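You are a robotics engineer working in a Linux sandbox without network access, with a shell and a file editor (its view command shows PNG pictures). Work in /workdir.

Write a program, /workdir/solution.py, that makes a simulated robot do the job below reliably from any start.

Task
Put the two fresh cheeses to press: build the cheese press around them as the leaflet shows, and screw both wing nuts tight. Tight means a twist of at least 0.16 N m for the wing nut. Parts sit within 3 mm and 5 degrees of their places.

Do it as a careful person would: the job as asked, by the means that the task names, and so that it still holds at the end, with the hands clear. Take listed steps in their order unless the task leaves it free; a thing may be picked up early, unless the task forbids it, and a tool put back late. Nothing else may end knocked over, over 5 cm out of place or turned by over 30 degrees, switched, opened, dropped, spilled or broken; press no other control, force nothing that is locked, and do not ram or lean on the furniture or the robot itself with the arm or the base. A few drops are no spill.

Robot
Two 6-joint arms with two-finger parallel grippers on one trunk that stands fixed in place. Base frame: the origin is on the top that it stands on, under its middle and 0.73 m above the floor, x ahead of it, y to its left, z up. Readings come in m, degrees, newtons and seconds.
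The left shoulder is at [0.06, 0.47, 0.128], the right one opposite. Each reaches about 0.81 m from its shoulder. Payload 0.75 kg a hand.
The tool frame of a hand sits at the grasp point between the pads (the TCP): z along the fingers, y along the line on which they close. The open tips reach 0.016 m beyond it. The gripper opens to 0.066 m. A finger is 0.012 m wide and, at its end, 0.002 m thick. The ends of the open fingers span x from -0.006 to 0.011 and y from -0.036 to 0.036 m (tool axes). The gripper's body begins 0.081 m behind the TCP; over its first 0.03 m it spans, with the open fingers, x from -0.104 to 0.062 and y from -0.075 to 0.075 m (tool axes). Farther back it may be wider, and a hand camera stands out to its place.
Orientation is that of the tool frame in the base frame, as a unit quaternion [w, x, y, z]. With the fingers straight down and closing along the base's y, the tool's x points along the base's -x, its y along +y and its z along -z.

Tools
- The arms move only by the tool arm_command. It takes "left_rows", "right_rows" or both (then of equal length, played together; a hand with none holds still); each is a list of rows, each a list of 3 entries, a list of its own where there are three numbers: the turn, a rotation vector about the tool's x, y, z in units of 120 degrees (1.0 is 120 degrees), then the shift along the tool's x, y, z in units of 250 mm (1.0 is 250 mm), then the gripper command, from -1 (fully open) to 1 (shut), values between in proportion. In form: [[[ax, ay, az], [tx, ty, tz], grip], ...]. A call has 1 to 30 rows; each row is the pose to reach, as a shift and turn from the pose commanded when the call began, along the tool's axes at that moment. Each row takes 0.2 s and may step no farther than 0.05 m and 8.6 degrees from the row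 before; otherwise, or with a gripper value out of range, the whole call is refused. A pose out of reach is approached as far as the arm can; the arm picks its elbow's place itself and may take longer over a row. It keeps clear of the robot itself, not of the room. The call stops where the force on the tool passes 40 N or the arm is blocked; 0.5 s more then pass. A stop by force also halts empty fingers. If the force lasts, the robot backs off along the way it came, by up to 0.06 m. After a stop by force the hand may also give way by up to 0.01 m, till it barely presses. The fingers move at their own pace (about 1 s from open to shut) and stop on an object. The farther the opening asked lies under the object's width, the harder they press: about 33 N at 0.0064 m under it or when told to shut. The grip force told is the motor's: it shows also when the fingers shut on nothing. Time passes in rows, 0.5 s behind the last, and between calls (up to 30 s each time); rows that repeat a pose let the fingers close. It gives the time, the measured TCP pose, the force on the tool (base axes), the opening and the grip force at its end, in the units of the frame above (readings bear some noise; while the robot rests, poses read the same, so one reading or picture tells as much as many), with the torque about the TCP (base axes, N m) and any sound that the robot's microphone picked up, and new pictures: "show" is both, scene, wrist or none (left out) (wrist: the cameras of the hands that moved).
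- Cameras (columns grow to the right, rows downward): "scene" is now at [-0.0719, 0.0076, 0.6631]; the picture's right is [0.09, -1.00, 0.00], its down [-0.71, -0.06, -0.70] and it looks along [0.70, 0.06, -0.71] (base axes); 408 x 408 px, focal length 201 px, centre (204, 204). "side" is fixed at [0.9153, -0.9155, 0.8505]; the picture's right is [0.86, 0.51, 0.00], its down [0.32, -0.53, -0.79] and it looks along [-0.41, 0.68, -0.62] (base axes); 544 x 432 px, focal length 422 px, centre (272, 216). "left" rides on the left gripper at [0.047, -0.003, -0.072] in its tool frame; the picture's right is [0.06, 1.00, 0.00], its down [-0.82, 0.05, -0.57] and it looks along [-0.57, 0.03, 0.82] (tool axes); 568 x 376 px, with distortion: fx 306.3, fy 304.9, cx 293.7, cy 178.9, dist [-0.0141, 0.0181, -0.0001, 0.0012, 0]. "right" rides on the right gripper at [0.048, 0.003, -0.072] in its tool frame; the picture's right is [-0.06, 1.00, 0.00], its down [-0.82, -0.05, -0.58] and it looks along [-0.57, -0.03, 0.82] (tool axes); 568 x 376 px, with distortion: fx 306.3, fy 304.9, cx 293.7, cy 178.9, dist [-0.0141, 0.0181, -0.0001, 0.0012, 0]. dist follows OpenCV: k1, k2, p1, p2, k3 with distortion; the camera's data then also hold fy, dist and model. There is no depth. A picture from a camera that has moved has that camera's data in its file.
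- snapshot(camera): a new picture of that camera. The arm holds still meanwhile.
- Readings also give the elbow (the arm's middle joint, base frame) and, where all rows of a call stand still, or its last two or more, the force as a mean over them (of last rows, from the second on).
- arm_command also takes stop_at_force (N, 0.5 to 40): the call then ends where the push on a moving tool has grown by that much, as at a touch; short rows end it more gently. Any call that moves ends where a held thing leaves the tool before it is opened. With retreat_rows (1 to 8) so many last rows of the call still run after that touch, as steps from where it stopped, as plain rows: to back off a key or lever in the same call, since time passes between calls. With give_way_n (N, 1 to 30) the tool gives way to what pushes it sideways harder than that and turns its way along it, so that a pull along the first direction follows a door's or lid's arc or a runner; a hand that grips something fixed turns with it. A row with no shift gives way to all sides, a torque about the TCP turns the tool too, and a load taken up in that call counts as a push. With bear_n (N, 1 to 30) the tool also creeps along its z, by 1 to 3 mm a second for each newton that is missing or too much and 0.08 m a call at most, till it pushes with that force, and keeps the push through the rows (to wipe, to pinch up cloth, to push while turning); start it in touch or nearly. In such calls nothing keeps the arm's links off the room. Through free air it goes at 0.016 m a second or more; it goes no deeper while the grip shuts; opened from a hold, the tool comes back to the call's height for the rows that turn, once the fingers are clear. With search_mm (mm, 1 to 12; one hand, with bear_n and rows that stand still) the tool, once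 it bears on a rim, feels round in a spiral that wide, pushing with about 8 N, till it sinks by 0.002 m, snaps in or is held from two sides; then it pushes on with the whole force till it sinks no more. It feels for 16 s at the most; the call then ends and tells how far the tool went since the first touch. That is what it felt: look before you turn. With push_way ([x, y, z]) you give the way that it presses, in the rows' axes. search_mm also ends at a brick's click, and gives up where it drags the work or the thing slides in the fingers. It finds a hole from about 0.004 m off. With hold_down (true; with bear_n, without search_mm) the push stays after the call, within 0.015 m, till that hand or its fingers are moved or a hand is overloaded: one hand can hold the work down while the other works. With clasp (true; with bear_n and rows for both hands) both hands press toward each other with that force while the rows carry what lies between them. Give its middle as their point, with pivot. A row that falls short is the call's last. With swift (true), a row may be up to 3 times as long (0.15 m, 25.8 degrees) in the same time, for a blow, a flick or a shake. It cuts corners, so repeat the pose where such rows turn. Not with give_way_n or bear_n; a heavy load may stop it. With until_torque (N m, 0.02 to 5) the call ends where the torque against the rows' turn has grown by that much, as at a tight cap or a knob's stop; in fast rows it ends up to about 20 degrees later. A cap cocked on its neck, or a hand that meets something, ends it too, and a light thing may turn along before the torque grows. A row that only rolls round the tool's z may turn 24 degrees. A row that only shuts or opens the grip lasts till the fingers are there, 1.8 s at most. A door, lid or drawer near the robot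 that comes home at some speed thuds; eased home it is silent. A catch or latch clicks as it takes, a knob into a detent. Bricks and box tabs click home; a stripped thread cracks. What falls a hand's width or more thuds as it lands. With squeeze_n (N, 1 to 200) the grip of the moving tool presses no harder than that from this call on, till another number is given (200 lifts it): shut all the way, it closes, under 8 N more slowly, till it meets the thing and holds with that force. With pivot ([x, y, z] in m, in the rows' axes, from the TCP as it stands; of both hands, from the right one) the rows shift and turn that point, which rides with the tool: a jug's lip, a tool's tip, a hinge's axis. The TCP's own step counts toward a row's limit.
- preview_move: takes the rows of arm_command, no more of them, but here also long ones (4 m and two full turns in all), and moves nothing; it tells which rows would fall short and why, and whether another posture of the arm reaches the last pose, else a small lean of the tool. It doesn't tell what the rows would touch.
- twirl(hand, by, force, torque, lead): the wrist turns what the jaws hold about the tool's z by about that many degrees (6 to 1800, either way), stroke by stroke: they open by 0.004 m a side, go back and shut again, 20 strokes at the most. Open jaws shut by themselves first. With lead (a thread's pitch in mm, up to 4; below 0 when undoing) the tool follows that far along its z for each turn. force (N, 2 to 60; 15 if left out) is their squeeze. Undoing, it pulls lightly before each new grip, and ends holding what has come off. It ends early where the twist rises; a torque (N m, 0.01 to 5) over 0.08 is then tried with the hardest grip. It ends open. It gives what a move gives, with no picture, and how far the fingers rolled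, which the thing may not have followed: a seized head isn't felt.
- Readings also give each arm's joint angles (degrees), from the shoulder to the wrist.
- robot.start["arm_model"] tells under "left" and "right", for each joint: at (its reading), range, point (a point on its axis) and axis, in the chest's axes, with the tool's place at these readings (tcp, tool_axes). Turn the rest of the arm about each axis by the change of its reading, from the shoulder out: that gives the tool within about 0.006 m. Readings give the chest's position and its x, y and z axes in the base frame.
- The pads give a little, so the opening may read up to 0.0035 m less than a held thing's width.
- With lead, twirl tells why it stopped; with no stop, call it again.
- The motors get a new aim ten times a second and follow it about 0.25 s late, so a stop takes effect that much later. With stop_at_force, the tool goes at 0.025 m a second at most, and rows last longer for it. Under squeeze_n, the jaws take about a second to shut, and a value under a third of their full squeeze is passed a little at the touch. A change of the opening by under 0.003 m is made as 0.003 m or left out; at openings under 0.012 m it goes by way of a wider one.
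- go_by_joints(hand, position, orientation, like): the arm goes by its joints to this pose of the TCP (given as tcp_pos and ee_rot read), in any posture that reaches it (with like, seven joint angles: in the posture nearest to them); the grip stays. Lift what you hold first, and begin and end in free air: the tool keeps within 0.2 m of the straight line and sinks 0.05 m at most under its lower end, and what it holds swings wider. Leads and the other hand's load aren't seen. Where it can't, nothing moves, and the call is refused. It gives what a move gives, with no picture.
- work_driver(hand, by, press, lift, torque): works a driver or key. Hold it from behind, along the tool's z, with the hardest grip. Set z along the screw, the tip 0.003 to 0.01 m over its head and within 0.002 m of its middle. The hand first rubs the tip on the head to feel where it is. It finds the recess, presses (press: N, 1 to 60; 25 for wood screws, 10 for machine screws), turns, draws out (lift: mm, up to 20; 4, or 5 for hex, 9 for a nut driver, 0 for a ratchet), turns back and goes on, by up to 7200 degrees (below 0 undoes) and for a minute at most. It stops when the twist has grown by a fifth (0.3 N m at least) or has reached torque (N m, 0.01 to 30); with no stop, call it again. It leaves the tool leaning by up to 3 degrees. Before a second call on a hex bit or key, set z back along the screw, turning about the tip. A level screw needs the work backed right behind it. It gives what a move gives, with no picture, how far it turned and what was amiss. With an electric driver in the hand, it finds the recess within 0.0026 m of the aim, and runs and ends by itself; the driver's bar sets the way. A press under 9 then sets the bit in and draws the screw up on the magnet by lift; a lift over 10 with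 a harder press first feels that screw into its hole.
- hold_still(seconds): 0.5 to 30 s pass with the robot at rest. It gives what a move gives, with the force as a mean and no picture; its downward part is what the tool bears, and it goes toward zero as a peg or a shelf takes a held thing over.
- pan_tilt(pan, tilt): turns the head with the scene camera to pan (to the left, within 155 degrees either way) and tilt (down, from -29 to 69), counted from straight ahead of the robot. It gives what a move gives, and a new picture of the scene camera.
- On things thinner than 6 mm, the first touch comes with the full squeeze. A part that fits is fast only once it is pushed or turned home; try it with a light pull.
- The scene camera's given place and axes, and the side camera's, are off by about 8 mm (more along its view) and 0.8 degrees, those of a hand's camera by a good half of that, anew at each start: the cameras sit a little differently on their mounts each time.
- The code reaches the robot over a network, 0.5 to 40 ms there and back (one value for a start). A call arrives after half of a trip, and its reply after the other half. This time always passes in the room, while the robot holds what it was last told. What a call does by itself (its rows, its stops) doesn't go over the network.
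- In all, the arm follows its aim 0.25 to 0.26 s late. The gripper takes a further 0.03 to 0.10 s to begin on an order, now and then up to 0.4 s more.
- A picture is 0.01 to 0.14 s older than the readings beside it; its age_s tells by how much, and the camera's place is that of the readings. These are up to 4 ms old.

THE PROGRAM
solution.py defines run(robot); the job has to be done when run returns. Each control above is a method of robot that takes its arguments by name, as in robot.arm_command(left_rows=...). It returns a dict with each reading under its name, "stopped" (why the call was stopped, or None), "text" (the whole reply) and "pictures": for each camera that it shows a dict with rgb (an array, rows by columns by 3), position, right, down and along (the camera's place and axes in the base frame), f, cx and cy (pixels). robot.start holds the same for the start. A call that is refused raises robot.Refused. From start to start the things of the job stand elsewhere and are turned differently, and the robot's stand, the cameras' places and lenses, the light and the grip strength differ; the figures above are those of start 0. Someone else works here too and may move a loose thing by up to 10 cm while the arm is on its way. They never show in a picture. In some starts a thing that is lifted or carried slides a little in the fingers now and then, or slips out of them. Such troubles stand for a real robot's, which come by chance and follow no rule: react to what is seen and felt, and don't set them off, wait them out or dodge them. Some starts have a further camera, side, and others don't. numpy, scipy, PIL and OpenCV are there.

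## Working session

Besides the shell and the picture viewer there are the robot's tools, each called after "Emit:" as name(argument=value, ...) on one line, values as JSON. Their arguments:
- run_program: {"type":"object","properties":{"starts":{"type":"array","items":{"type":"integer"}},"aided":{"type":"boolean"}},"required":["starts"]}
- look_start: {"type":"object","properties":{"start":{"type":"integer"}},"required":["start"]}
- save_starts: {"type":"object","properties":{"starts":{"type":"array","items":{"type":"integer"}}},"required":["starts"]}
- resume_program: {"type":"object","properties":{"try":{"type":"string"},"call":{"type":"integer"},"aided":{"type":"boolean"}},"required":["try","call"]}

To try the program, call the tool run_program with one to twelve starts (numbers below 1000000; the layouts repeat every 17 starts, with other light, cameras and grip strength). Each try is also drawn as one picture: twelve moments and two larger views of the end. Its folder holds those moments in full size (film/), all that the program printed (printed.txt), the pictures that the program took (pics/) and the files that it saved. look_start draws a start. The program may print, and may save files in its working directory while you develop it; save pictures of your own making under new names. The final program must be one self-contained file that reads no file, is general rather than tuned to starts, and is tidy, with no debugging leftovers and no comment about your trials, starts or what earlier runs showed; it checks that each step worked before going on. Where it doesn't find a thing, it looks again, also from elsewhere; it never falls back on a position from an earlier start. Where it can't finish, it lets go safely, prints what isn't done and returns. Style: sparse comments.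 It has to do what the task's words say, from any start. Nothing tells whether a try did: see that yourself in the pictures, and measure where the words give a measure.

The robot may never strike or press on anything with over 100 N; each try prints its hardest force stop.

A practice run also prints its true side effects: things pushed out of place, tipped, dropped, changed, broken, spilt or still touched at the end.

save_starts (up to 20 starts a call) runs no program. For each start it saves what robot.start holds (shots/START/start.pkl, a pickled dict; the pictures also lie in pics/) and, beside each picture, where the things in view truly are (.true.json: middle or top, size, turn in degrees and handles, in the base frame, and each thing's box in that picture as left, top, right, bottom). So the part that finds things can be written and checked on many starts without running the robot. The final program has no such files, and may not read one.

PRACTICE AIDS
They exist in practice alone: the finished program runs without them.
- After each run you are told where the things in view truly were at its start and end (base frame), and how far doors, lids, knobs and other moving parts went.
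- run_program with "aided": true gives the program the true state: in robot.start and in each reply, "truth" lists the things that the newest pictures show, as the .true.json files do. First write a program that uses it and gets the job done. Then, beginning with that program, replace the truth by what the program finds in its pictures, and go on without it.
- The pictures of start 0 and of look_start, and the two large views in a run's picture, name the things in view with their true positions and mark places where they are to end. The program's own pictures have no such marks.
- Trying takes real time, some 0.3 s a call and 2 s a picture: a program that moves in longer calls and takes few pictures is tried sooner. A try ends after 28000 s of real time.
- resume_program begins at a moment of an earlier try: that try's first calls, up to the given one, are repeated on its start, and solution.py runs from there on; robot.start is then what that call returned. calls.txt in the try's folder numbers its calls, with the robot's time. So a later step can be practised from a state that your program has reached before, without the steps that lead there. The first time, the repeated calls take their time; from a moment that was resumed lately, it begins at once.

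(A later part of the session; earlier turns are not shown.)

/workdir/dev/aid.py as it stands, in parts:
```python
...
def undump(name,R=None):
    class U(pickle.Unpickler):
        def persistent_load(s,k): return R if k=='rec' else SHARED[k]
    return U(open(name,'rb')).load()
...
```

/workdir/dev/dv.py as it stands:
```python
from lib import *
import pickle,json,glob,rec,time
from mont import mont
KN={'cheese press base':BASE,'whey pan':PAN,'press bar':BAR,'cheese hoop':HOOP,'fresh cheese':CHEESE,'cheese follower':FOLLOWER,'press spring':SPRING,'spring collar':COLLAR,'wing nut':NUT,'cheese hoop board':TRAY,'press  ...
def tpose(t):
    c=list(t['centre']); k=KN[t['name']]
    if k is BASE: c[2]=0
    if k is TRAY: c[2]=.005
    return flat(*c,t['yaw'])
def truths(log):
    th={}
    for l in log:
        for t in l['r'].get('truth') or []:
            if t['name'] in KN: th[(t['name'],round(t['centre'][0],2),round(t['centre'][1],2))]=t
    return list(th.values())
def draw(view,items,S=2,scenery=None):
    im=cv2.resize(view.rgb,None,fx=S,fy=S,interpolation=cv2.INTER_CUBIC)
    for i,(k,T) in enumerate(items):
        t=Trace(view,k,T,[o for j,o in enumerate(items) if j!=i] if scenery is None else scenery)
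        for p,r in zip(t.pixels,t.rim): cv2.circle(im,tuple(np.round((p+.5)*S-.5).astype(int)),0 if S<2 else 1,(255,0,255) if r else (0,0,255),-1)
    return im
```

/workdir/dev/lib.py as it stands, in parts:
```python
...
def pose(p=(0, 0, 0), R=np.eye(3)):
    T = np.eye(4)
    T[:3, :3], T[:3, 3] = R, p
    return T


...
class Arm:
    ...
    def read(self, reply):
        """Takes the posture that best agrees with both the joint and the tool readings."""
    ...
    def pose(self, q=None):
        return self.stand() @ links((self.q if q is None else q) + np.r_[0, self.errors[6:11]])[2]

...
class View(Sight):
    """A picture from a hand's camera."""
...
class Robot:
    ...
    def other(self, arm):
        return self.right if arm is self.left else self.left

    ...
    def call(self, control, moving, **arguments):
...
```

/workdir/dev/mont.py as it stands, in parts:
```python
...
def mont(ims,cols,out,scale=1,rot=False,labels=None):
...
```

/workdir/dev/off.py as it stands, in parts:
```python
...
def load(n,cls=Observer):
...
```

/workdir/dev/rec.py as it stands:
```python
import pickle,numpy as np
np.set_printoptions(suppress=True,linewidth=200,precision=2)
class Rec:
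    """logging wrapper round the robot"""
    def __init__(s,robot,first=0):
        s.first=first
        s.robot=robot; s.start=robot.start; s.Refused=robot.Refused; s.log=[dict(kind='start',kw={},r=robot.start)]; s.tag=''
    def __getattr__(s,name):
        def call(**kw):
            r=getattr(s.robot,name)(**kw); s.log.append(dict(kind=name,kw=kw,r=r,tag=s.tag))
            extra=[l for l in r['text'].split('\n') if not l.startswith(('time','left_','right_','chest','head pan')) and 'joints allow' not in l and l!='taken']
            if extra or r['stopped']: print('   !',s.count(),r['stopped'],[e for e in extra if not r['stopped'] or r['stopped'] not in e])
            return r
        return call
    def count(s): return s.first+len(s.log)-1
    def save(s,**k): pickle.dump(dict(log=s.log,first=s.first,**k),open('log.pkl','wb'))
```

Emit:
run_program(starts=[111,102], aided=true)

```text
start 111: the program ran to its end; ended at 799 s after 294 calls; force stops 0; side effects: none; picture: runs/039_start111/film.png
truly, at the start (base frame, m): cheese press base middle [0.467, 0.076, 0.08], turned 79.0 degrees; whey pan middle [0.434, -0.349, 0.019], turned -90.0 degrees; press bar middle [0.53, -0.174, 0.019], turned -177.0 degrees; cheese hoop middle [0.54, 0.493, 0.03], turned -67.0 degrees; fresh cheese middle [0.499, 0.276, 0.025], turned -114.0 degrees; cheese follower middle [0.418, 0.346, 0.028], turned 31.0 degrees; press spring middle [0.64, -0.38, 0.015], turned -15.0 degrees; spring collar middle [0.655, -0.289, 0.015], turned 93.0 degrees; cheese hoop middle [0.654, 0.431, 0.034], turned 52.0 degrees; fresh cheese middle [0.669, 0.328, 0.025], turned 79.0 degrees; cheese follower middle [0.423, 0.453, 0.028], turned 136.0 degrees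; press spring middle [0.596, -0.306, 0.025], turned -166.0 degrees; spring collar middle [0.517, -0.371, 0.015], turned -91.0 degrees; wing nut middle [0.613, -0.221, 0.018], turned 8.0 degrees; wing nut middle [0.459, -0.123, 0.008], turned -120.0 degrees; leaflet middle [0.243, -0.079, 0.133], turned 93.0 degrees
truly, at the end (base frame, m): cheese press base middle [0.414, 0.039, 0.08], turned 89.0 degrees; whey pan middle [0.414, 0.039, 0.027], turned -91.0 degrees; press bar middle [0.414, 0.039, 0.101], turned -91.0 degrees; cheese hoop middle [0.414, 0.078, 0.046], turned -128.0 degrees; fresh cheese middle [0.414, -0.002, 0.041], turned -154.0 degrees; cheese follower middle [0.414, 0.0, 0.074], turned -124.0 degrees; press spring middle [0.64, -0.38, 0.015], turned -15.0 degrees; spring collar middle [0.655, -0.289, 0.015], turned 93.0 degrees; cheese hoop middle [0.414, -0.001, 0.046], turned 48.0 degrees; fresh cheese middle [0.413, 0.077, 0.041], turned 151.0 degrees; cheese follower middle [0.415, 0.078, 0.074], turned 149.0 degrees; press spring middle [0.596, -0.306, 0.025], turned -166.0 degrees; spring collar middle [0.517, -0.371, 0.015], turned -91.0 degrees; wing nut middle [0.611, -0.222, 0.018], turned 8.0 degrees; wing nut middle [0.459, -0.123, 0.008], turned -120.0 degrees; cheese hoop board middle [0.524, 0.354, 0.005], turned 90.0 degrees
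 -0. ]
   took 94s cpu 7s
== 7 follower call 215
   direct 0.33 left
   approach 0.75 [ 0.  -0.   0.1  0.   0.   0. ]
   approach 0.73 [ 0.  -0.   0.2  0.   0.1  0. ]
   width 16.8
   hold 0.63
   picked [ 0.7  0.1 -0.9  0.1 -0.4  0. ]
   hold 0.57
      base [82.4 25.5]
      base [72.5 45.9 79.5 24.6]
      look 0.63 2 [ 0.3  1.1  7.9  0.1 -0.1  0.1]
   hover [0.1 0.4 3.8 0.  0.1 0. ] [ -47.   29.   71.   -3.   71. -147.]
   probe 0 [ 0.8 -0.8 -5.3 -0.1 -0.3  0.1]
      base [83.9 23.1 78.6 39.8]
      look 0.70 2 [ 0.6 -0.9 -5.5  0.8 -0.  -0. ]
   aside 1.1 above -2.2
   down  [ 0.8 -0.4  1.1 -0.4 -0.   0. ]
      base [73.5 37.4 76.2 42.4 71.4 48.3]
   confirm 0.59 0.58 aside 1.0 height 0.1 [ 0.9 -0.5  0.1 -0.   0.1  0. ] [ 1.  -0.6  0.2 -0.1  0.5 -0. ]
   took 84s cpu 5s
== 8 bar call 241
   direct 7.63 right
   approach 0.94 [ 0.   0.  -0.  -0.  -0.  -0.1]
   approach 0.83 [-0.   0.1 -0.1 -0.  -0.  -0.1]
   width 29.6
   hold 0.57
   picked [ 0.2  0.1 -0.4  0.4 -0.3 -0.1]
   hold 0.78
      base [75.5  6.4]
      base [82.6 24.5 95.5  7.5]
      look 0.82 2 [-0.5 -0.5  6.2 -0.3 -0.4  0.1]
   hover [-0.1 -0.3  3.8 -0.1 -0.   0. ] [ 44.  32.  55.  25.  75. -47.]
   probe 0 [ 0.5  0.1 -4.2 -0.  -0.  -0.1]
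      base [95.5  7.8 84.  19.9]
      look 0.85 2 [ 0.3 -0.2 -5.  -0.9  0.7 -0.2]
   aside 0.6 above -0.1
   down  [-0.2 -0.4 -0.1 -0.2  0.1  0. ]
      base [72.1 35.9 80.6 37.1 82.6 40.6]
   confirm 0.61 0.62 aside 0.2 height -0.3 [ 0.1 -0.1 -0.5  0.1 -0.   0.1] [-0.   0.6 -1.1  0.   0.8  0.1]
   took 114s cpu 6s
== 9 spring call 266
   direct inf False
   staged 15.05 right 2 [576.  -0.  15.]
   approach 0.47 [ 0.   0.  -0.   0.1 -0.3 -0. ]
   approach 0.00 [-0.   0.  -0.   0.1 -0.3  0. ]
ib.py", line 1481, in approach call 270
   RECOVER a spring is not where it should be
   candidate spring [ 598.5 -303.6   24.3] 0.37 0.79 0.83 1.04
== 9 spring call 277
   direct inf False
   staged 15.65 right 2 [576.  -0.  15.]
      shifted spring [48.8 55.4 61.9] [ 9.  -6.5 -1.6 -1.2 -1.8 -0. ]
   approach 0.60 [ 9.3 -6.8 -1.8 -1.8 -2.  -0.1]
ib.py", line 1483, in approach call 279
   RECOVER the spring has moved
== 9 spring call 284
   direct inf False
   staged 15.05 right 2 [576.  -0.  15.]
      shifted spring [18.6 36.6 48.7] [-5.8 15.6  1.3 -4.7  3.  -2.6]
   approach 0.48 [-6.1 15.5  1.3 -5.2  3.1 -2.6]
Stopped: dev limit: the spring has moved. Not done: place a spring, place a spring, place a collar, place a collar, place a wing nut, place a wing nut

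start 102: the program ran to its end; ended at 1560 s after 721 calls; force stops 0; side effects: none; picture: runs/039_start102/film.png
truly, at the start (base frame, m): cheese press base middle [0.473, 0.076, 0.08], turned 9.0 degrees; whey pan middle [0.465, -0.286, 0.019], turned 179.0 degrees; press bar middle [0.438, -0.101, 0.016], turned 163.0 degrees; cheese hoop middle [0.674, 0.23, 0.03], turned 153.0 degrees; fresh cheese middle [0.555, 0.247, 0.025], turned -55.0 degrees; cheese follower middle [0.453, 0.292, 0.028], turned 30.0 degrees; press spring middle [0.599, -0.348, 0.025], turned -118.0 degrees; spring collar middle [0.506, -0.368, 0.012], turned 7.0 degrees; cheese hoop middle [0.69, 0.403, 0.03], turned 1.0 degrees; fresh cheese middle [0.495, 0.443, 0.025], turned -135.0 degrees; cheese follower middle [0.385, 0.393, 0.028], turned -63.0 degrees; press spring middle [0.646, -0.379, 0.015], turned -113.0 degrees; spring collar middle [0.588, -0.284, 0.015], turned 89.0 degrees; wing nut middle [0.634, -0.264, 0.018], turned -90.0 degrees; wing nut middle [0.506, -0.205, 0.018], turned -13.0 degrees; leaflet middle [0.18, 0.088, 0.133], turned 91.0 degrees
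truly, at the end (base frame, m): cheese press base middle [0.371, 0.082, 0.08], turned 73.0 degrees; whey pan middle [0.372, 0.082, 0.027], turned -107.0 degrees; press bar middle [0.371, 0.082, 0.101], turned 74.0 degrees; cheese hoop middle [0.36, 0.044, 0.046], turned 129.0 degrees; fresh cheese middle [0.36, 0.043, 0.041], turned -97.0 degrees; cheese follower middle [0.361, 0.044, 0.074], turned 57.0 degrees; press spring middle [0.402, 0.18, 0.125], turned -142.0 degrees; spring collar middle [0.342, -0.016, 0.145], turned 133.0 degrees; cheese hoop middle [0.383, 0.12, 0.046], turned 17.0 degrees; fresh cheese middle [0.383, 0.12, 0.041], turned -139.0 degrees; cheese follower middle [0.384, 0.12, 0.074], turned 69.0 degrees; press spring middle [0.344, -0.016, 0.125], turned -77.0 degrees; spring collar middle [0.399, 0.18, 0.145], turned 49.0 degrees; wing nut middle [0.342, -0.016, 0.162], turned -129.0 degrees; wing nut middle [0.4, 0.18, 0.162], turned 73.0 degrees; cheese hoop board middle [0.516, 0.342, 0.005], turned 88.0 degrees
3.  -300.5   10.5] 0.15 0.49 0.1 0.52
   candidate wing nut [ 759.3 -310.6   10.5] 0.05 0.44 0.0 0.44
== 14 wing nut call 550
   direct 9.41 right
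   approach 0.55 [-0.  -0.3  0.   0.1  0.1 -0.4]
   approach 0.53 [-0.1 -0.4 -0.   0.   0.2 -0.8]
   width 10.8
   hold 0.64
   picked [ 0.1 -1.2 -0.8  2.7  5.3 -5.5]
   hold 0.48
      base [0. 0.]
      base [76.4 11.7  0.   0. ]
      look 0.48 2 [-0.8  0.6  4.8  0.  -0.1  0.1]
   hover [ 0.3 -0.   3.1  0.   0.2  0. ] [ 72.  14.  96. -61.  54. 140.]
   probe 0 [ 0.3  0.6 -2.8  0.1 -0.1  0.1]
      base [ 0.   0.  83.8  9.9]
      look 0.54 2 [ 0.  -0.1 -2.7  1.3  3.7  1.4]
   aside 0.1 above -1.2
      base [ 0.   0.   0.   0.  79.8 10.2]
   confirm 0.53 0.53 aside 0.7 height 0.3 [-0.7  0.3  0.3 -0.  -0.  -1. ] [-0.7  0.2  0.3  0.5 -1.6 -0.6]
   took 101s cpu 5s
== 14 wing nut call 573
   approach 0.65 [-0.  -0.1 -0.1 -0.   0.  -0.2]
   approach 0.60 [-0.  -0.1 -0.1 -0.1  0.  -0.3]
ib.py", line 1486, in approach call 579
   RECOVER a wing nut is not where it should be
      base [73.2 23.3 81.  60.1]
   in seat? 0.59 0.48
      base [77.8 22.  83.5 58.2]
   confirm 0.60 0.60 aside 0.5 height 0.1 [-0.4  0.1  0.1  0.  -0.  -0.1] [-0.4  0.1  0.1  0.3 -0.3 -0.1]
== 14 wing nut call 586
   approach 0.66 [ 0.1  0.3 -0.   0.   0.   0.1]
   approach 0.63 [ 0.   0.2 -0.1  0.1  0.   0.1]
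   stroke 194 [-1.  2.  1.]
   z 169.0 merit 0.67 0.02 [-1.  -0.  -0.3 -0.   0.6  1.9]
   stroke 189 [ 2. 10.  7.]
   z 168.5 merit 0.69 0.02 [-1.9  1.4 -2.   0.3  0.2  1. ]
   stroke 171 [2.]
   z 168.0 merit 0.64 0.02 [-2.9  0.2 -1.6  0.1  0.6  0.9]
   stroke 180 [3.]
   z 167.5 merit 0.69 0.02 [-2.9 -0.4  3.8  0.5  0.4  0.7]
   stroke 180 [1.]
   z 167.0 merit 0.65 0.02 [-0.1 -0.2  3.3  0.1  0.8  1. ]
   stroke 181 [8. 4.]
   z 166.4 merit 0.60 0.02 [-2.1  1.5 -2.6  0.3  0.3  0.3]
   stroke 180 [5.]
   z 165.6 merit 0.59 0.02 [-1.1  0.8 -1.6 -0.   0.4  1. ]
   stroke 189 [9. 1.]
   z 165.1 merit 0.62 0.02 [-0.5  1.1  3.2  0.7  0.   1.1]
   stroke 171 [2.]
   z 164.6 merit 0.60 0.02 [-1.9 -0.  -0.7  0.2  0.3  0.8]
   stroke 179 [4.]
   z 163.9 merit 0.58 0.02 [-1.1  0.2 -2.6 -0.   0.4  1.2]
   stroke 181 [5. 5.]
   z 163.3 merit 0.67 0.02 [-2.7  0.1  1.2  0.1  0.5  0.9]
   stroke 180 [4. 2. 7. 7. 5. 1. 5.]
   z 162.6 merit 0.64 0.02 [-1.2 -0.4 -0.6 -0.2  0.6  0.5]
   stroke 190 [ 4.  5.  2. 10. 20. 22. 26.]
   z 161.6 merit 0.70 0.02 [ 1.  -1.7 -1.6 -0.2 -0.5  1.5]
   took 577s cpu 8s
The press is built and both wing nuts are tight.
```

```bash
cd /workdir/dev; cat > lg.py <<'E'
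import sys,re,glob
def brief(f):
    out=[];cur=''
    for l in open(f):
        l=l.strip(); w=l.split()
        if not w: continue
        if w[0]=='==': out.append(cur); cur=f'{w[1]}{w[-3][:4]}@{w[-1]}'
        elif w[0]=='direct': cur+=f' d{w[1]}{w[2][0]}'
        elif w[0]=='staged': cur+=f' S{w[1]}{w[2][0]}'
        elif w[0]=='approach': cur+=f' a{w[1][2:]}' if float(w[1])<.58 else ''
        elif w[0]=='hold': cur+=f' h{w[1][2:]}' if float(w[1])<.5 else ''
        elif w[0]=='look': cur+=f' l{w[1][2:]}/{w[2]}' if float(w[1])<.5 or w[2]=='1' else ''
        elif w[0]=='aside': cur+=' .' if float(w[3])<0 else f' miss{w[1]}/{w[3]}'
        elif w[0]=='confirm': cur+=f' c{w[1][2:]}/{w[2][2:]},{w[4]},{w[6]}'
        elif w[0]=='shifted': cur+=f' ~{w[1][:4]}'
        elif w[0]=='set': cur+=f' sd{w[2][2:]}'
        elif w[0]=='stroke': last=w[-1]; cur+='|'
        elif w[0]=='z': z=w[1]
        elif w[0]=='took': cur+=(f' z{z} t{last}' if '|' in cur else '')+' '+w[1]
        elif w[0]=='candidate': cur+=f' ?{w[1][:4]}{w[-1]}' if 'RECOVER' in cur or not cur.startswith('0') else ''
        elif w[0] in('RECOVER','!','Stopped:','TROUBLE','The','in'): cur+=' ['+l[:90]+']'
        elif w[0]=='base' and len(w)>4 and cur.startswith('0') and '[' in l and l.count('.')==6: cur+=' '+l
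    return '; '.join(out[1:]+[cur])
for r in sys.argv[1:]:
    for f in sorted(glob.glob(f'/workdir/runs/{r}*/printed.txt')): print(f.split('/')[-2],brief(f),'\n')
E
python lg.py 039; grep candidate ../runs/039_start102/printed.txt
```

```text
039_start102 0base@2 138s; 0base@20 a51 base [-0.7  0.1  0.1 -0.  -0.  -0.3] 72s; 1pan@35 d2.22r ~whey . c68/68,1.5,0.1 81s; 2hoop@60 d2.88l [RECOVER no way is free]; 2hoop@68 d2.88l . c76/76,0.8,0.3 91s; 3hoop@94 d3.05l . c68/67,0.6,0.5 88s; 4chee@118 d0.61l . c58/48,0.9,0.1 80s; 5chee@142 d0.26l . c55/56,1.7,-0.1 85s; 6foll@164 d0.57l . c58/57,0.7,0.3 104s; 7foll@189 d0.14l a54 . c51/51,0.8,0.1 97s; 8bar@214 d15.74r S4.81r sd98 62s; 8bar@230 d3.51r . c70/71,0.9,0.3 98s; 9spri@255 d15.46r S4.26r ~spri h45 sd65 67s; 9spri@271 d1.89l . c75/74,1.3,-0.1 76s; 10spri@292 d1.25r . c68/78,1.4,-1.8 82s; 11coll@313 d15.84r S6.55r sd91 65s; 11coll@329 d1.88l . c66/68,0.9,-0.2 89s; 12coll@355 d1.17r . c63/68,0.6,-0.2 82s; 13nut@378 d3.17r ~wing a50 a53 . c63/63,0.6,-0.4 164s; 13nut@412||||||||||||| z161.9 t26.] 548s; 14nut@540 d2.24r a00 [RECOVER a wing nut is not where it should be] ?wing0.64 ?wing0.64 ?wing0.24 ?wing0.52 ?wing0.44; 14nut@550 d9.41r a55 a53 h48 l48/2 . c53/53,0.7,0.3 101s; 14nut@573 [RECOVER a wing nut is not where it should be] [in seat? 0.59 0.48] c60/60,0.5,0.1; 14nut@586||||||||||||| z161.6 t26.] 577s [The press is built and both wing nuts are tight.] 

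039_start111 0base@2 123s; 0base@20 base [-3.7 -0.3  0.  -0.1 -0.2 -0.8] 66s; 1pan@34 dinfF S12.73r a00 [RECOVER a whey pan is not where it should be] ?whey0.78; 1pan@44 dinfF S12.62r a54 sd65 49s; 1pan@57 d3.1l . c69/69,1.0,-0.1 77s; 2hoop@79 d1.02l . c59/59,0.6,-0.0 92s; 3hoop@103 d0.64l . c68/68,0.2,-0.1 79s; 4chee@124 d0.93l . c49/55,5.7,2.4 80s; 5chee@148 d2.12l [RECOVER the cheese cannot be put in as it is held] ~chee sd97; 5chee@167 d0.59l . c50/56,4.4,1.5 94s; 6foll@191 d1.12l . c68/74,0.7,-2.0 94s; 7foll@215 d0.33l . c59/58,1.0,0.1 84s; 8bar@241 d7.63r . c61/62,0.2,-0.3 114s; 9spri@266 dinfF S15.05r a47 a00 [RECOVER a spring is not where it should be] ?spri1.04; 9spri@277 dinfF S15.65r ~spri [RECOVER the spring has moved]; 9spri@284 dinfF S15.05r ~spri a48 [Stopped: dev limit: the spring has moved. Not done: place a spring, place a spring, place ] 

   candidate whey pan [ 465.4 -287.2   18.6] 0.7 0.63 0.36 0.74
   candidate bar [ 440.1 -101.9   15.4] 8.24 0.9 0.59 1.04
   candidate hoop [693.5 400.8  30.6] 11.88 0.85 0.77 1.06
   candidate hoop [676.  227.9  32.2] 11.85 0.69 0.65 0.85
   candidate cheese [497.5 441.3  25.5] 0.43 0.86 0.84 1.11
   candidate cheese [557.1 245.1  26.5] 0.46 0.83 0.78 1.07
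   candidate follower [456.5 291.1  30.1] 2.99 0.51 0.53 0.64
   candidate follower [387.4 392.1  28.8] 0.24 0.49 0.41 0.62
   candidate follower [ 594.2 -290.7   26.5] 121.87 0.2 0.15 0.24
   candidate follower [391.9 241.7  26.8] 121.78 0.13 0.05 0.15
   candidate follower [ 507.3 -371.6   17.8] 0.38 0.16 0.17 0.21
   candidate follower [387.4 392.1  28.8] 0.24 0.49 0.41 0.62
   candidate follower [ 594.2 -290.7   26.5] 121.87 0.2 0.15 0.24
   candidate follower [391.9 241.7  26.8] 121.78 0.13 0.05 0.15
   candidate follower [ 507.3 -371.6   17.8] 0.38 0.16 0.17 0.21
   candidate follower [488.1 253.   25.9] 121.73 0.16 0.02 0.17
   candidate spring [ 599.3 -350.1   24.5] 0.3 0.78 0.55 0.94
   candidate spring [ 646.8 -381.3   15.3] 0.57 0.62 0.45 0.75
   candidate collar [ 506.3 -369.5   12.1] 40.76 0.79 0.79 1.0
   candidate collar [ 588.9 -285.7   15.9] 0.18 0.81 0.47 0.95
   candidate wing nut [ 635.4 -265.4   19.7] 93.49 0.6 0.81 0.82
   candidate wing nut [ 507.7 -206.8   19.3] 89.96 0.65 0.8 0.89
   candidate wing nut [ 636.7 -267.1   17.9] 83.99 0.51 0.53 0.64
   candidate wing nut [ 636.7 -267.1   17.9] 84.06 0.51 0.54 0.64
   candidate wing nut [ 789.8 -244.7   11.3] 179.97 0.24 0.0 0.24
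   candidate wing nut [ 733.  -300.5   10.5] 0.15 0.49 0.1 0.52
   candidate wing nut [ 759.3 -310.6   10.5] 0.05 0.44 0.0 0.44
```

```bash
cd /workdir/dev; export OMP_NUM_THREADS=1 OPENBLAS_NUM_THREADS=1; cat > show.py <<'E'
"""show.py run start trouble_call call,call.. : the views of some calls under the belief at a trouble"""
from aid import *
import sys
def getlog(d):
    L=pickle.load(open(d+'/log.pkl','rb')); return {i+L.get('first',0):l for i,l in enumerate(L['log'])}
def at(d,name):
    x=undump(glob.glob(f'{d}/{name}')[0]); return x[0] if isinstance(x,tuple) else x
def views_of(o,log,calls):
    V=[]
    for i in calls:
        l=log[i]
        for a in o.arms: a.read(l['r'])
        for a in o.arms:
            if a.side in l['r']['pictures']: V.append(View(l['r']['pictures'][a.side],a,o.other(a))); V[-1].call=i; V[-1].truth=l['r'].get('truth'); V[-1].qs=[a.q for a in o.arms]
    return V
def pic(o,v,S=1):
    for a,q in zip(o.arms,v.qs): a.q=q
    it=[(t.kind,t.pose()) for t in o.things if t.kind not in (LEAFLET,UNSEEN)]
    im=draw(v,it,2); return cv2.resize(im,None,fx=S/2,fy=S/2,interpolation=cv2.INTER_AREA)
if __name__=='__main__':
    ims=[];lab=[]
    for spec in sys.argv[1:]:
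        run,name,calls=spec.split(':'); d=glob.glob('/workdir/runs/'+run)[0]; o=at(d,name+'*'); log=getlog(d); a,b=map(int,calls.split('-'))
        for v in views_of(o,log,range(a,b+1)): ims.append(pic(o,v)); lab.append(f'{run[-3:]} {v.call} {v.arm.side[0]} {v.q.round().astype(int)}')
    mont(ims,3 if len(ims)>4 else 2,'m.png',labels=lab)
E
ls ../runs/039_start1*/trouble*; python show.py 039*111:trouble_37:35-37 039*111:trouble_270:267-270 039*111:trouble_279:278-279 039*102:trouble_54:541-544
```

```text
../runs/039_start102/trouble_543.pkl
../runs/039_start102/trouble_579.pkl
../runs/039_start102/trouble_60.pkl
../runs/039_start111/trouble_157.pkl
../runs/039_start111/trouble_270.pkl
../runs/039_start111/trouble_279.pkl
../runs/039_start111/trouble_37.pklTraceback (most recent call last):
  File "/workdir/dev/show.py", line 23, in <module>
    run,name,calls=spec.split(':'); d=glob.glob('/workdir/runs/'+run)[0]; o=at(d,name+'*'); log=getlog(d); a,b=map(int,calls.split('-'))
                                                                            ~~^^^^^^^^^^^^
  File "/workdir/dev/show.py", line 7, in at
    x=undump(glob.glob(f'{d}/{name}')[0]); return x[0] if isinstance(x,tuple) else x
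  File "/workdir/dev/aid.py", line 16, in undump
    return U(open(name,'rb')).load()
           ~~~~~~~~~~~~~~~~~~~~~~~^^
  File "/workdir/dev/lib.py", line 32, in __init__
    super().__init__(f"a {thing.kind.name} is not where it should be")
                          ^^^^^^^^^^
AttributeError: 'str' object has no attribute 'kind'. Did you mean: 'find'?
```

```bash
cd /workdir/dev; export OMP_NUM_THREADS=1 OPENBLAS_NUM_THREADS=1; python - <<'E'
s=open('aid.py').read()
s=s.replace("""        def persistent_load(s,k)""","""        def find_class(s,m,n): return Trouble if n=='Lost' else super().find_class(m,n)
        def persistent_load(s,k)""")
open('aid.py','w').write(s)
E
python show.py 039*111:trouble_37:35-37 039*111:trouble_270:267-270 039*111:trouble_279:278-279 039*102:trouble_54:541-543
```

```text
(no output)
```

View /workdir/dev/m.png

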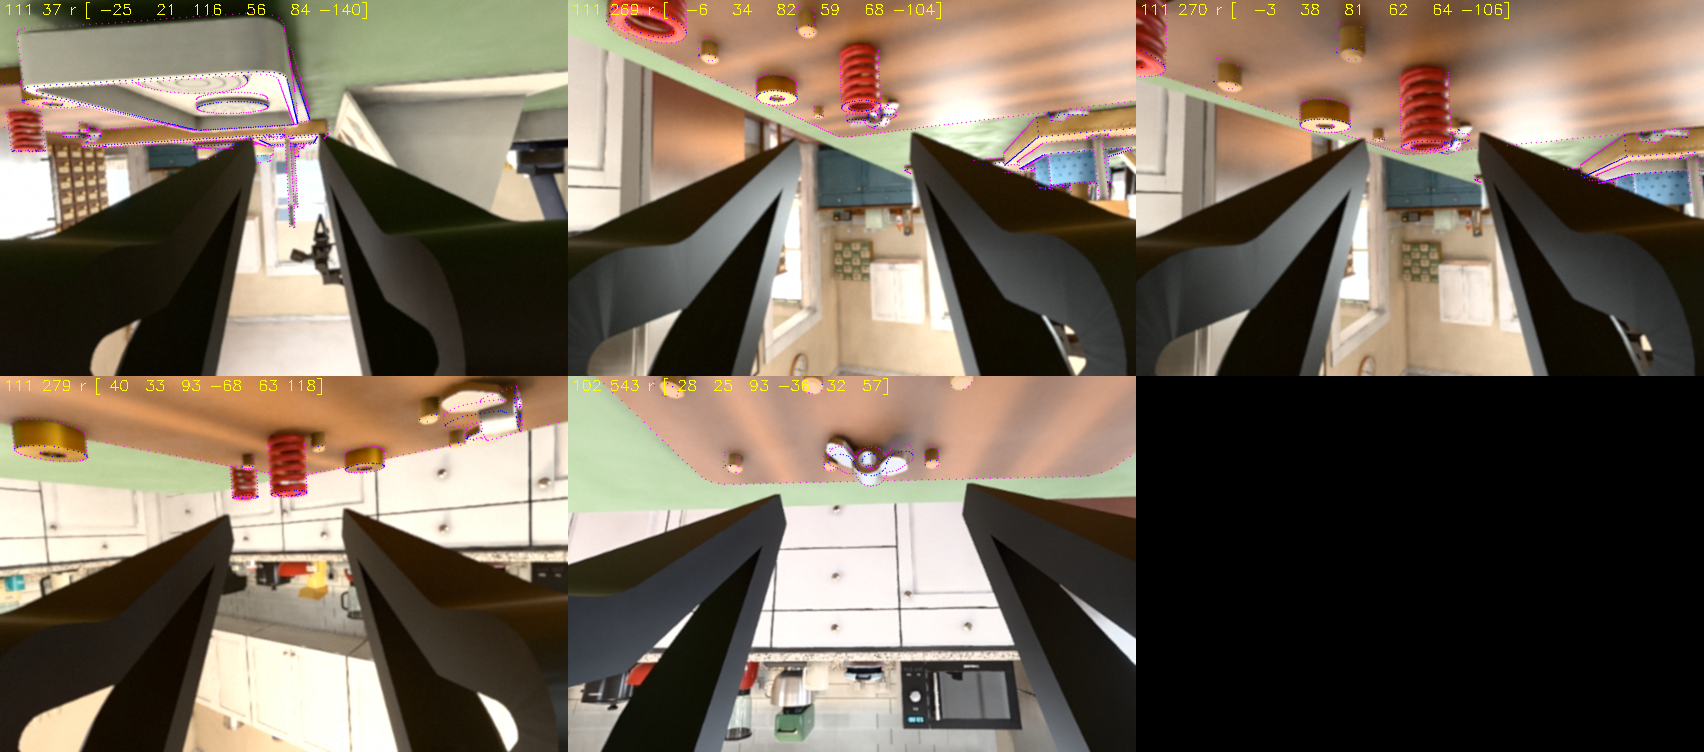

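```bash
cd /workdir/dev; ls; wc -l src/*.py; cat src/a_*.py src/b_*.py src/c_*.py
```

```text
__pycache__
a.txt
aid.py
b.txt
build.sh
cal
cams.pkl
cams2.pkl
carry_old.txt
colours.pkl
dv.py
e1.py
ed.py
err11.pkl
err7.pkl
err8.pkl
ex.py
geo.py
geom.pkl
kc.py
kin.py
lg.py
lib.py
m.png
mont.py
off.py
p.prof
plan.sh
rec.py
rec102.txt
rec103.txt
rec104.txt
rec105.txt
rec106.txt
rec107.txt
rec108.txt
rec109.txt
rec110.txt
rec111.txt
rec112.txt
rec113.txt
rec114.txt
rec115.txt
rec116.txt
rec117.txt
rec118.txt
show.py
sides_a.png
sides_b.png
src
src_old1
t1.py
t10.py
t11.py
t12.py
t13.py
t14.py
t15.py
t16.py
t17.py
t18.py
t19.py
t2.py
t20.py
t21.py
t22.py
t23.py
t24.py
t25.py
t26.py
t27.py
t28.py
t29.py
t3.py
t30.py
t31.py
t32.py
t33.py
t34.py
t35.py
t36.py
t37.py
t38.py
t39.py
t4.py
t40.py
t41.py
t42.py
t43.py
t44.py
t45.py
t46.py
t47.py
t48.py
t49.py
t5.py
t50.py
t51.py
t52.py
t53.py
t54.py
t55.py
t56.py
t57.py
t58.py
t6.py
t7.py
t8.py
t9.py
tab.py
  117 src/a_geom.py
  118 src/b_shapes.py
   85 src/c_kinds.py
  201 src/d_arm.py
  229 src/e_view.py
   85 src/f_belief.py
  165 src/g_motion.py
  117 src/h_look.py
  166 src/h_seek.py
  119 src/i_grip.py
  240 src/i_handle.py
  139 src/j_press.py
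   83 src/k_screw.py
  102 src/l_job.py
 1966 total
"""Builds the cheese press around the two cheeses and tightens its wing nuts.

Every part has a small solid model that is fitted to the edges in the hand cameras' pictures.
One Kalman filter holds the poses of the parts together with the errors of both arms and their
cameras, so each picture also calibrates the robot. Lengths are in metres, angles in degrees.
"""
from contextlib import suppress
from itertools import product
from operator import itemgetter

import cv2
import numpy as np
from scipy.linalg import block_diag
from scipy.spatial import ConvexHull
from scipy.spatial.transform import Rotation

MM = 0.001
X, Y, Z = np.eye(3)
first = itemgetter(0)


class Trouble(Exception):
    """A step did not work."""


class Stuck(Exception):
    """The job cannot be finished."""


class Lost(Trouble):
    def __init__(self, thing):
        super().__init__(f"a {thing.kind.name} is not where it should be")
        self.thing = thing


# ---------------------------------------------------------------- geometry

def unit(v):
    return v / (np.linalg.norm(v, axis=-1, keepdims=True) + 1e-12)


def norm(v):
    return float(np.linalg.norm(v))


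def turn(rotation):
    return cv2.Rodrigues(np.radians(np.asarray(rotation, float)))[0]


def rotvec(R):
    return Rotation.from_matrix(R).as_rotvec(degrees=True)


def pose(p=(0, 0, 0), R=np.eye(3)):
    T = np.eye(4)
    T[:3, :3], T[:3, 3] = R, p
    return T


def flat(x, y, z=0.0, yaw=0.0):
    return pose((x, y, z), turn(Z * yaw))


def pointing(p, azimuth, lean):
    """A tool pose whose fingers point down and lean towards the azimuth."""
    return pose(p, turn(Z * azimuth) @ turn(Y * (180 - lean)))


def inv(T):
    return pose(-T[:3, :3].T @ T[:3, 3], T[:3, :3].T)


def apply(T, points):
    return np.asarray(points) @ T[:3, :3].T + T[:3, 3]


def shifted(T, shift):
    return pose(T[:3, 3] + shift, T[:3, :3])


def turned(T, rotation, about):
    R = turn(rotation)
    return pose(about + R @ (T[:3, 3] - about), R @ T[:3, :3])


def nudged(T, step):
    """T after a step of three shifts (mm) and three turns about its own origin."""
    return pose(T[:3, 3] + step[:3] * MM, turn(step[3:]) @ T[:3, :3])


def step_to(A, B):
    return np.r_[(B[:3, 3] - A[:3, 3]) / MM, rotvec(B[:3, :3] @ A[:3, :3].T)]


def between(A, B):
    """Poses along the straight way from A to B."""
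    step = step_to(A, B)
    count = int(np.abs(step).max() / 10) + 1
    return [nudged(A, step * k / count) for k in range(1, count + 1)]


def angle(a, b):
    return float(np.degrees(np.arccos(np.clip(unit(a) @ unit(b), -1, 1))))


def heading(v):
    return float(np.degrees(np.arctan2(v[1], v[0])))


def wrap(a, period=360.0):
    return (a + period / 2) % period - period / 2


def turn_onto(a, b):
    return unit(np.cross(a, b)) * angle(a, b)


# ---------------------------------------------------------------- shapes

def ring(r, z, x=0.0, y=0.0, n=32):
    a = np.arange(n) * 2 * np.pi / n
    r = r * (1 + 1 / np.cos(np.pi / n)) / 2
    return np.c_[x + r * np.cos(a), y + r * np.sin(a), np.full(n, z)] * MM


def lathe(*profile, x=0.0, y=0.0):
    return np.vstack([ring(r, z, x, y) for r, z in profile])


def drum(r, z0, z1, x=0.0, y=0.0):
    return lathe((r, z0), (r, z1), x=x, y=y)


def slab(length, width, z0, z1, corner=0.0):
    dx, dy = length / 2 - corner, width / 2 - corner
    return np.vstack([ring(corner, z, sx * dx, sy * dy, 20)
                      for z in (z0, z1) for sx in (-1, 1) for sy in (-1, 1)])


def mirrored(points, axis):
    return points * (1 - 2 * axis)


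class Hull:
    def __init__(self, points):
        hull = ConvexHull(points)
        self.corners = points[hull.vertices]
        self.planes = np.unique(hull.equations.round(6), axis=0)
        face = np.repeat(np.arange(len(hull.simplices)), 3)
        k = np.tile(np.arange(3), len(hull.simplices))
        other = hull.neighbors[face, k]
        n1, n2 = hull.equations[face, :3], hull.equations[other, :3]
        bend = (n1 * n2).sum(1)
        keep = (face < other) & (bend < 0.9999)
        self.a = points[hull.simplices[face, (k + 1) % 3]][keep]
        self.b = points[hull.simplices[face, (k + 2) % 3]][keep]
        self.n1, self.n2, self.sharp = n1[keep], n2[keep], bend[keep] < 0.5
        self.centre = (points.min(0) + points.max(0)) / 2
        self.radius = np.linalg.norm(points - self.centre, axis=1).max()

    def span(self, eye, rays, grow):
        """The stretch of each ray (0 at the eye, 1 at its end) that lies inside."""
        height = self.planes[:, :3] @ eye + self.planes[:, 3] - grow
        rate = rays @ self.planes[:, :3].T
        t = -height / np.where(np.abs(rate) < 1e-12, 1e-12, rate)
        return np.where(rate < 0, t, 0).max(1), np.where(rate >= 0, t, 1).min(1).clip(max=1)

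    def depth(self, points):
        return (points @ self.planes[:, :3].T + self.planes[:, 3]).max(-1)


class Solid(Hull):
    """A convex body of one material, less its convex hollows."""

    def __init__(self, skin, points, *hollows):
        super().__init__(points)
        self.skin, self.hollows = skin, [Hull(h) for h in hollows]
        self.walls = [h.planes[np.abs(h.planes[:, None] - self.planes).max(2).min(1) > 1e-5]
                      for h in self.hollows]

    def distance(self, points):
        return np.max([self.depth(points)] + [-(points @ w[:, :3].T + w[:, 3]).max(-1)
                                              for w in self.walls], axis=0)

    def entry(self, eye, rays):
        """Where along each ray it first meets the body; 1 if it misses."""
        t0, t1 = self.span(eye, rays, 0)
        for hollow in self.hollows:
            h0, h1 = hollow.span(eye, rays, 0.01 * MM)
            t0 = np.where((h0 <= t0) & (h1 > t0), h1, t0)
        return np.where(t0 < t1, t0, 1)

    def hides(self, eye, points):
        rays = points - eye
        length, centre = np.linalg.norm(rays, axis=1), self.centre - eye
        hidden = centre @ centre - (rays @ centre / length) ** 2 < self.radius ** 2
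        near = rays[hidden]
        if not len(near):
            return hidden
        t0, t1 = self.span(eye, near, -0.15 * MM)
        inside = t1 - t0
        for hollow in self.hollows:
            h0, h1 = hollow.span(eye, near, 0.15 * MM)
            inside -= np.clip(np.minimum(t1, h1) - np.maximum(t0, h0), 0, None)
        hidden[hidden] = inside * length[hidden] > 0.1 * MM
        return hidden

    def frame(self, spacing):
        """Points along the sharp edges."""
        points = np.vstack([np.linspace(a, b, int(norm(b - a) / spacing) + 2)
                            for a, b in zip(self.a[self.sharp], self.b[self.sharp])] + [self.corners])
        return points[np.unique(np.rint(points / spacing), axis=0, return_index=True)[1]]

    def outline(self, eye, spacing):
        """Points on the outline and the sharp edges: place, direction, outward side, is outline."""
        found = []
        for hull in [self] + self.hollows:
            front1 = ((eye - hull.a) * hull.n1).sum(1) > 0
            front2 = ((eye - hull.a) * hull.n2).sum(1) > 0
            if hull is self:
                rim = front1 != front2
                use, side = rim | (hull.sharp & front1), hull.n1 + hull.n2
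            else:
                use = hull.sharp & (self.depth(hull.a) > -1e-5) & (self.depth(hull.b) > -1e-5)
                side = -np.where(np.abs(hull.n1[:, 2:]) < 0.5, hull.n1, hull.n2)
                rim = ((eye - hull.a) * side).sum(1) < 0
            a, along = hull.a[use], (hull.b - hull.a)[use]
            ends = np.r_[0, np.cumsum(np.linalg.norm(along, axis=1))]
            at = np.arange(spacing / 2, ends[-1], spacing)
            i = np.searchsorted(ends, at) - 1
            t = (at - ends[i]) / (ends[i + 1] - ends[i])
            found.append((a[i] + along[i] * t[:, None], unit(along[i]), side[use][i], rim[use][i]))
        return [np.concatenate(column) for column in zip(*found)]


# ---------------------------------------------------------------- the parts (sizes in mm)

class Kind:
    """A sort of part. It looks the same after a turn by `spin` about its z (0: it is round) and,
    if it flips, upside down. It can rest at the given tilts about its x."""

    def __init__(self, name, spin, *solids, flips=False, tilts=(0,)):
        self.name, self.spin, self.solids, self.flips, self.tilts = name, spin, solids, flips, tilts
        self.skin, self.corners = solids[0].skin, np.vstack([solid.corners for solid in solids])
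        self.half = np.abs(self.corners).max(0)
        self.radius = np.linalg.norm(self.corners, axis=1).max()
        frame = np.vstack([solid.frame(max(self.radius / 12, 5 * MM)) for solid in solids])
        self.balls = np.c_[frame, np.zeros(len(frame))]

    def distance(self, points):
        return np.min([solid.distance(points) for solid in self.solids], axis=0)

    def resting(self, place, tilt, yaw):
        R = turn(Z * yaw) @ turn(X * tilt)
        return pose(place - Z * (self.corners @ R[2]).min(), R)


def spun(T, step):
    return [T @ flat(0, 0, yaw=yaw) for yaw in range(0, 360, step)]


def likenesses(kind, T):
    """The poses in which a part looks just as it does at T."""
    if not kind.spin:
        T = T @ flat(0, 0, yaw=heading(T[2, :2]))
    return [S @ pose(R=turn(X * flip)) for S in spun(T, kind.spin or 15)
            for flip in (0, 180)[:1 + kind.flips]]


def likeness(kind, A, B):
    return any(np.allclose(T, B, atol=0.01) for T in likenesses(kind, A))


def tube(skin, outer, inner, height):
    return Solid(skin, drum(outer, -height / 2, height / 2), drum(inner, -height / 2, height / 2))


def wedge(width, *profile):
    return np.array([(x, y, z) for y in (-width / 2, width / 2) for x, z in profile]) * MM


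ROD_X, ROD_TOP, DISC_X = 102, 160.5, 39.5
FULL_OPENING, PAD = 0.066, np.array([3, 0, 16.6]) * MM
WING = np.array([(x, y, z) for y in (-1.95, 1.95) for x, z in (
    (7, -8), (12.5, -7), (20, 2), (20, 6), (18, 9), (15, 10.5), (10.5, 8.5), (7, 0))]) * MM
FINGER = np.array([(-1.8, 0.15, 16.6), (8.2, 0.15, 16.6), (-1.8, 1.5, 16.6), (8.2, 1.5, 16.6),
                   (-18.1, 4.55, -30), (23, 4.55, -30), (-12, 20.8, -30), (18, 20.8, -30)]) * MM
KNUCKLE = np.vstack([FINGER[4:], MM * np.array([(x, y, z) for y, z, xs in (
    (6, -50, (-26, 31)), (23, -42, (-22, 27)), (24, -54, (-24, 31)), (6, -78, (-22, 27)),
    (26, -78, (-22, 27))) for x in xs])])

TRAY = Kind("tray", 180, Solid("dark wood", slab(240, 300, -5, 5, 12)))
BASE = Kind("press base", 180,
            Solid("wood", slab(250, 120, 0, 22), slab(172, 92, 18, 22)),
            *[Solid("steel", drum(r, 22, top, x)) for x in (-ROD_X, ROD_X)
              for r, top in ((3.9, ROD_TOP), (9, 24))])
PAN = Kind("whey pan", 180,
           Solid("steel", slab(170, 90, -9, 9, 10), slab(164, 84, -7, 9, 7)),
           *[Solid("steel", drum(25, -7, -1, x)) for x in (-DISC_X, DISC_X)])
HOOP = Kind("hoop", 0, tube("blue", 30, 27.2, 48), flips=True, tilts=(0, 90))
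CHEESE = Kind("cheese", 0, Solid("cream", lathe((25.4, -15), (25.4, 12.3), (22.7, 15))), tilts=(0, 90))
FOLLOWER = Kind("follower", 0, Solid("wood", drum(26, -18, -9)), Solid("wood", drum(9, -9, 18)),
                tilts=(0, 122, 180))
BAR = Kind("bar", 180, Solid("wood", slab(240, 30, -9, 9, 6),
                             *[drum(4.5, -9, 9, x) for x in (-ROD_X, ROD_X)]), flips=True, tilts=(0, 90))
SPRING = Kind("spring", 0, tube("red", 9.7, 6.2, 30), flips=True, tilts=(0, 90))
COLLAR = Kind("collar", 0, tube("brass", 12, 4.3, 10), flips=True, tilts=(0, 90))
NUT = Kind("wing nut", 180, Solid("steel", drum(8, -10.5, 0), drum(4.25, -10.5, 0)),
           Solid("steel", WING), Solid("steel", mirrored(WING, X)), tilts=(0, 90, 180))
PEGS = Kind("pegs", 360, *[Solid("wood", drum(3.5, 5, 13, x, y))
                           for x in (-92, -40, 12) for y in (-120, -68)])
LEAFLET = Kind("leaflet", 360, Solid("steel", wedge(420, (96.5, 0), (96.5, 3), (-53, 265), (-57, 265), (-96.5, 0))))
LEAFLET_FACE = Kind("leaflet's face", 360, Solid("steel", wedge(420, (96.5, 3), (-53, 265), (-55, 264), (94.5, 2))))
UNSEEN = Kind("unseen", 360, Solid("", wedge(720, (350, 0), (130, 270), (75, 270), (75, 0))),
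              Solid("", slab(900, 1200, 0, 170) + X * 0.635))
JAW = Kind("jaw", 360, Solid("black", FINGER), Solid("black", KNUCKLE))
PALM = Kind("palm", 360, *[Solid("black", wedge(width, *profile)) for width, profile in (
    (151, ((-20, -70), (20, -70), (20, -98), (-20, -98))),
    (50, ((20, -98), (20, -140), (-80, -142), (-118, -118), (-105, -92))),
    (22, ((20, -80), (20, -95), (50, -90), (63, -80), (50, -66))))])
```

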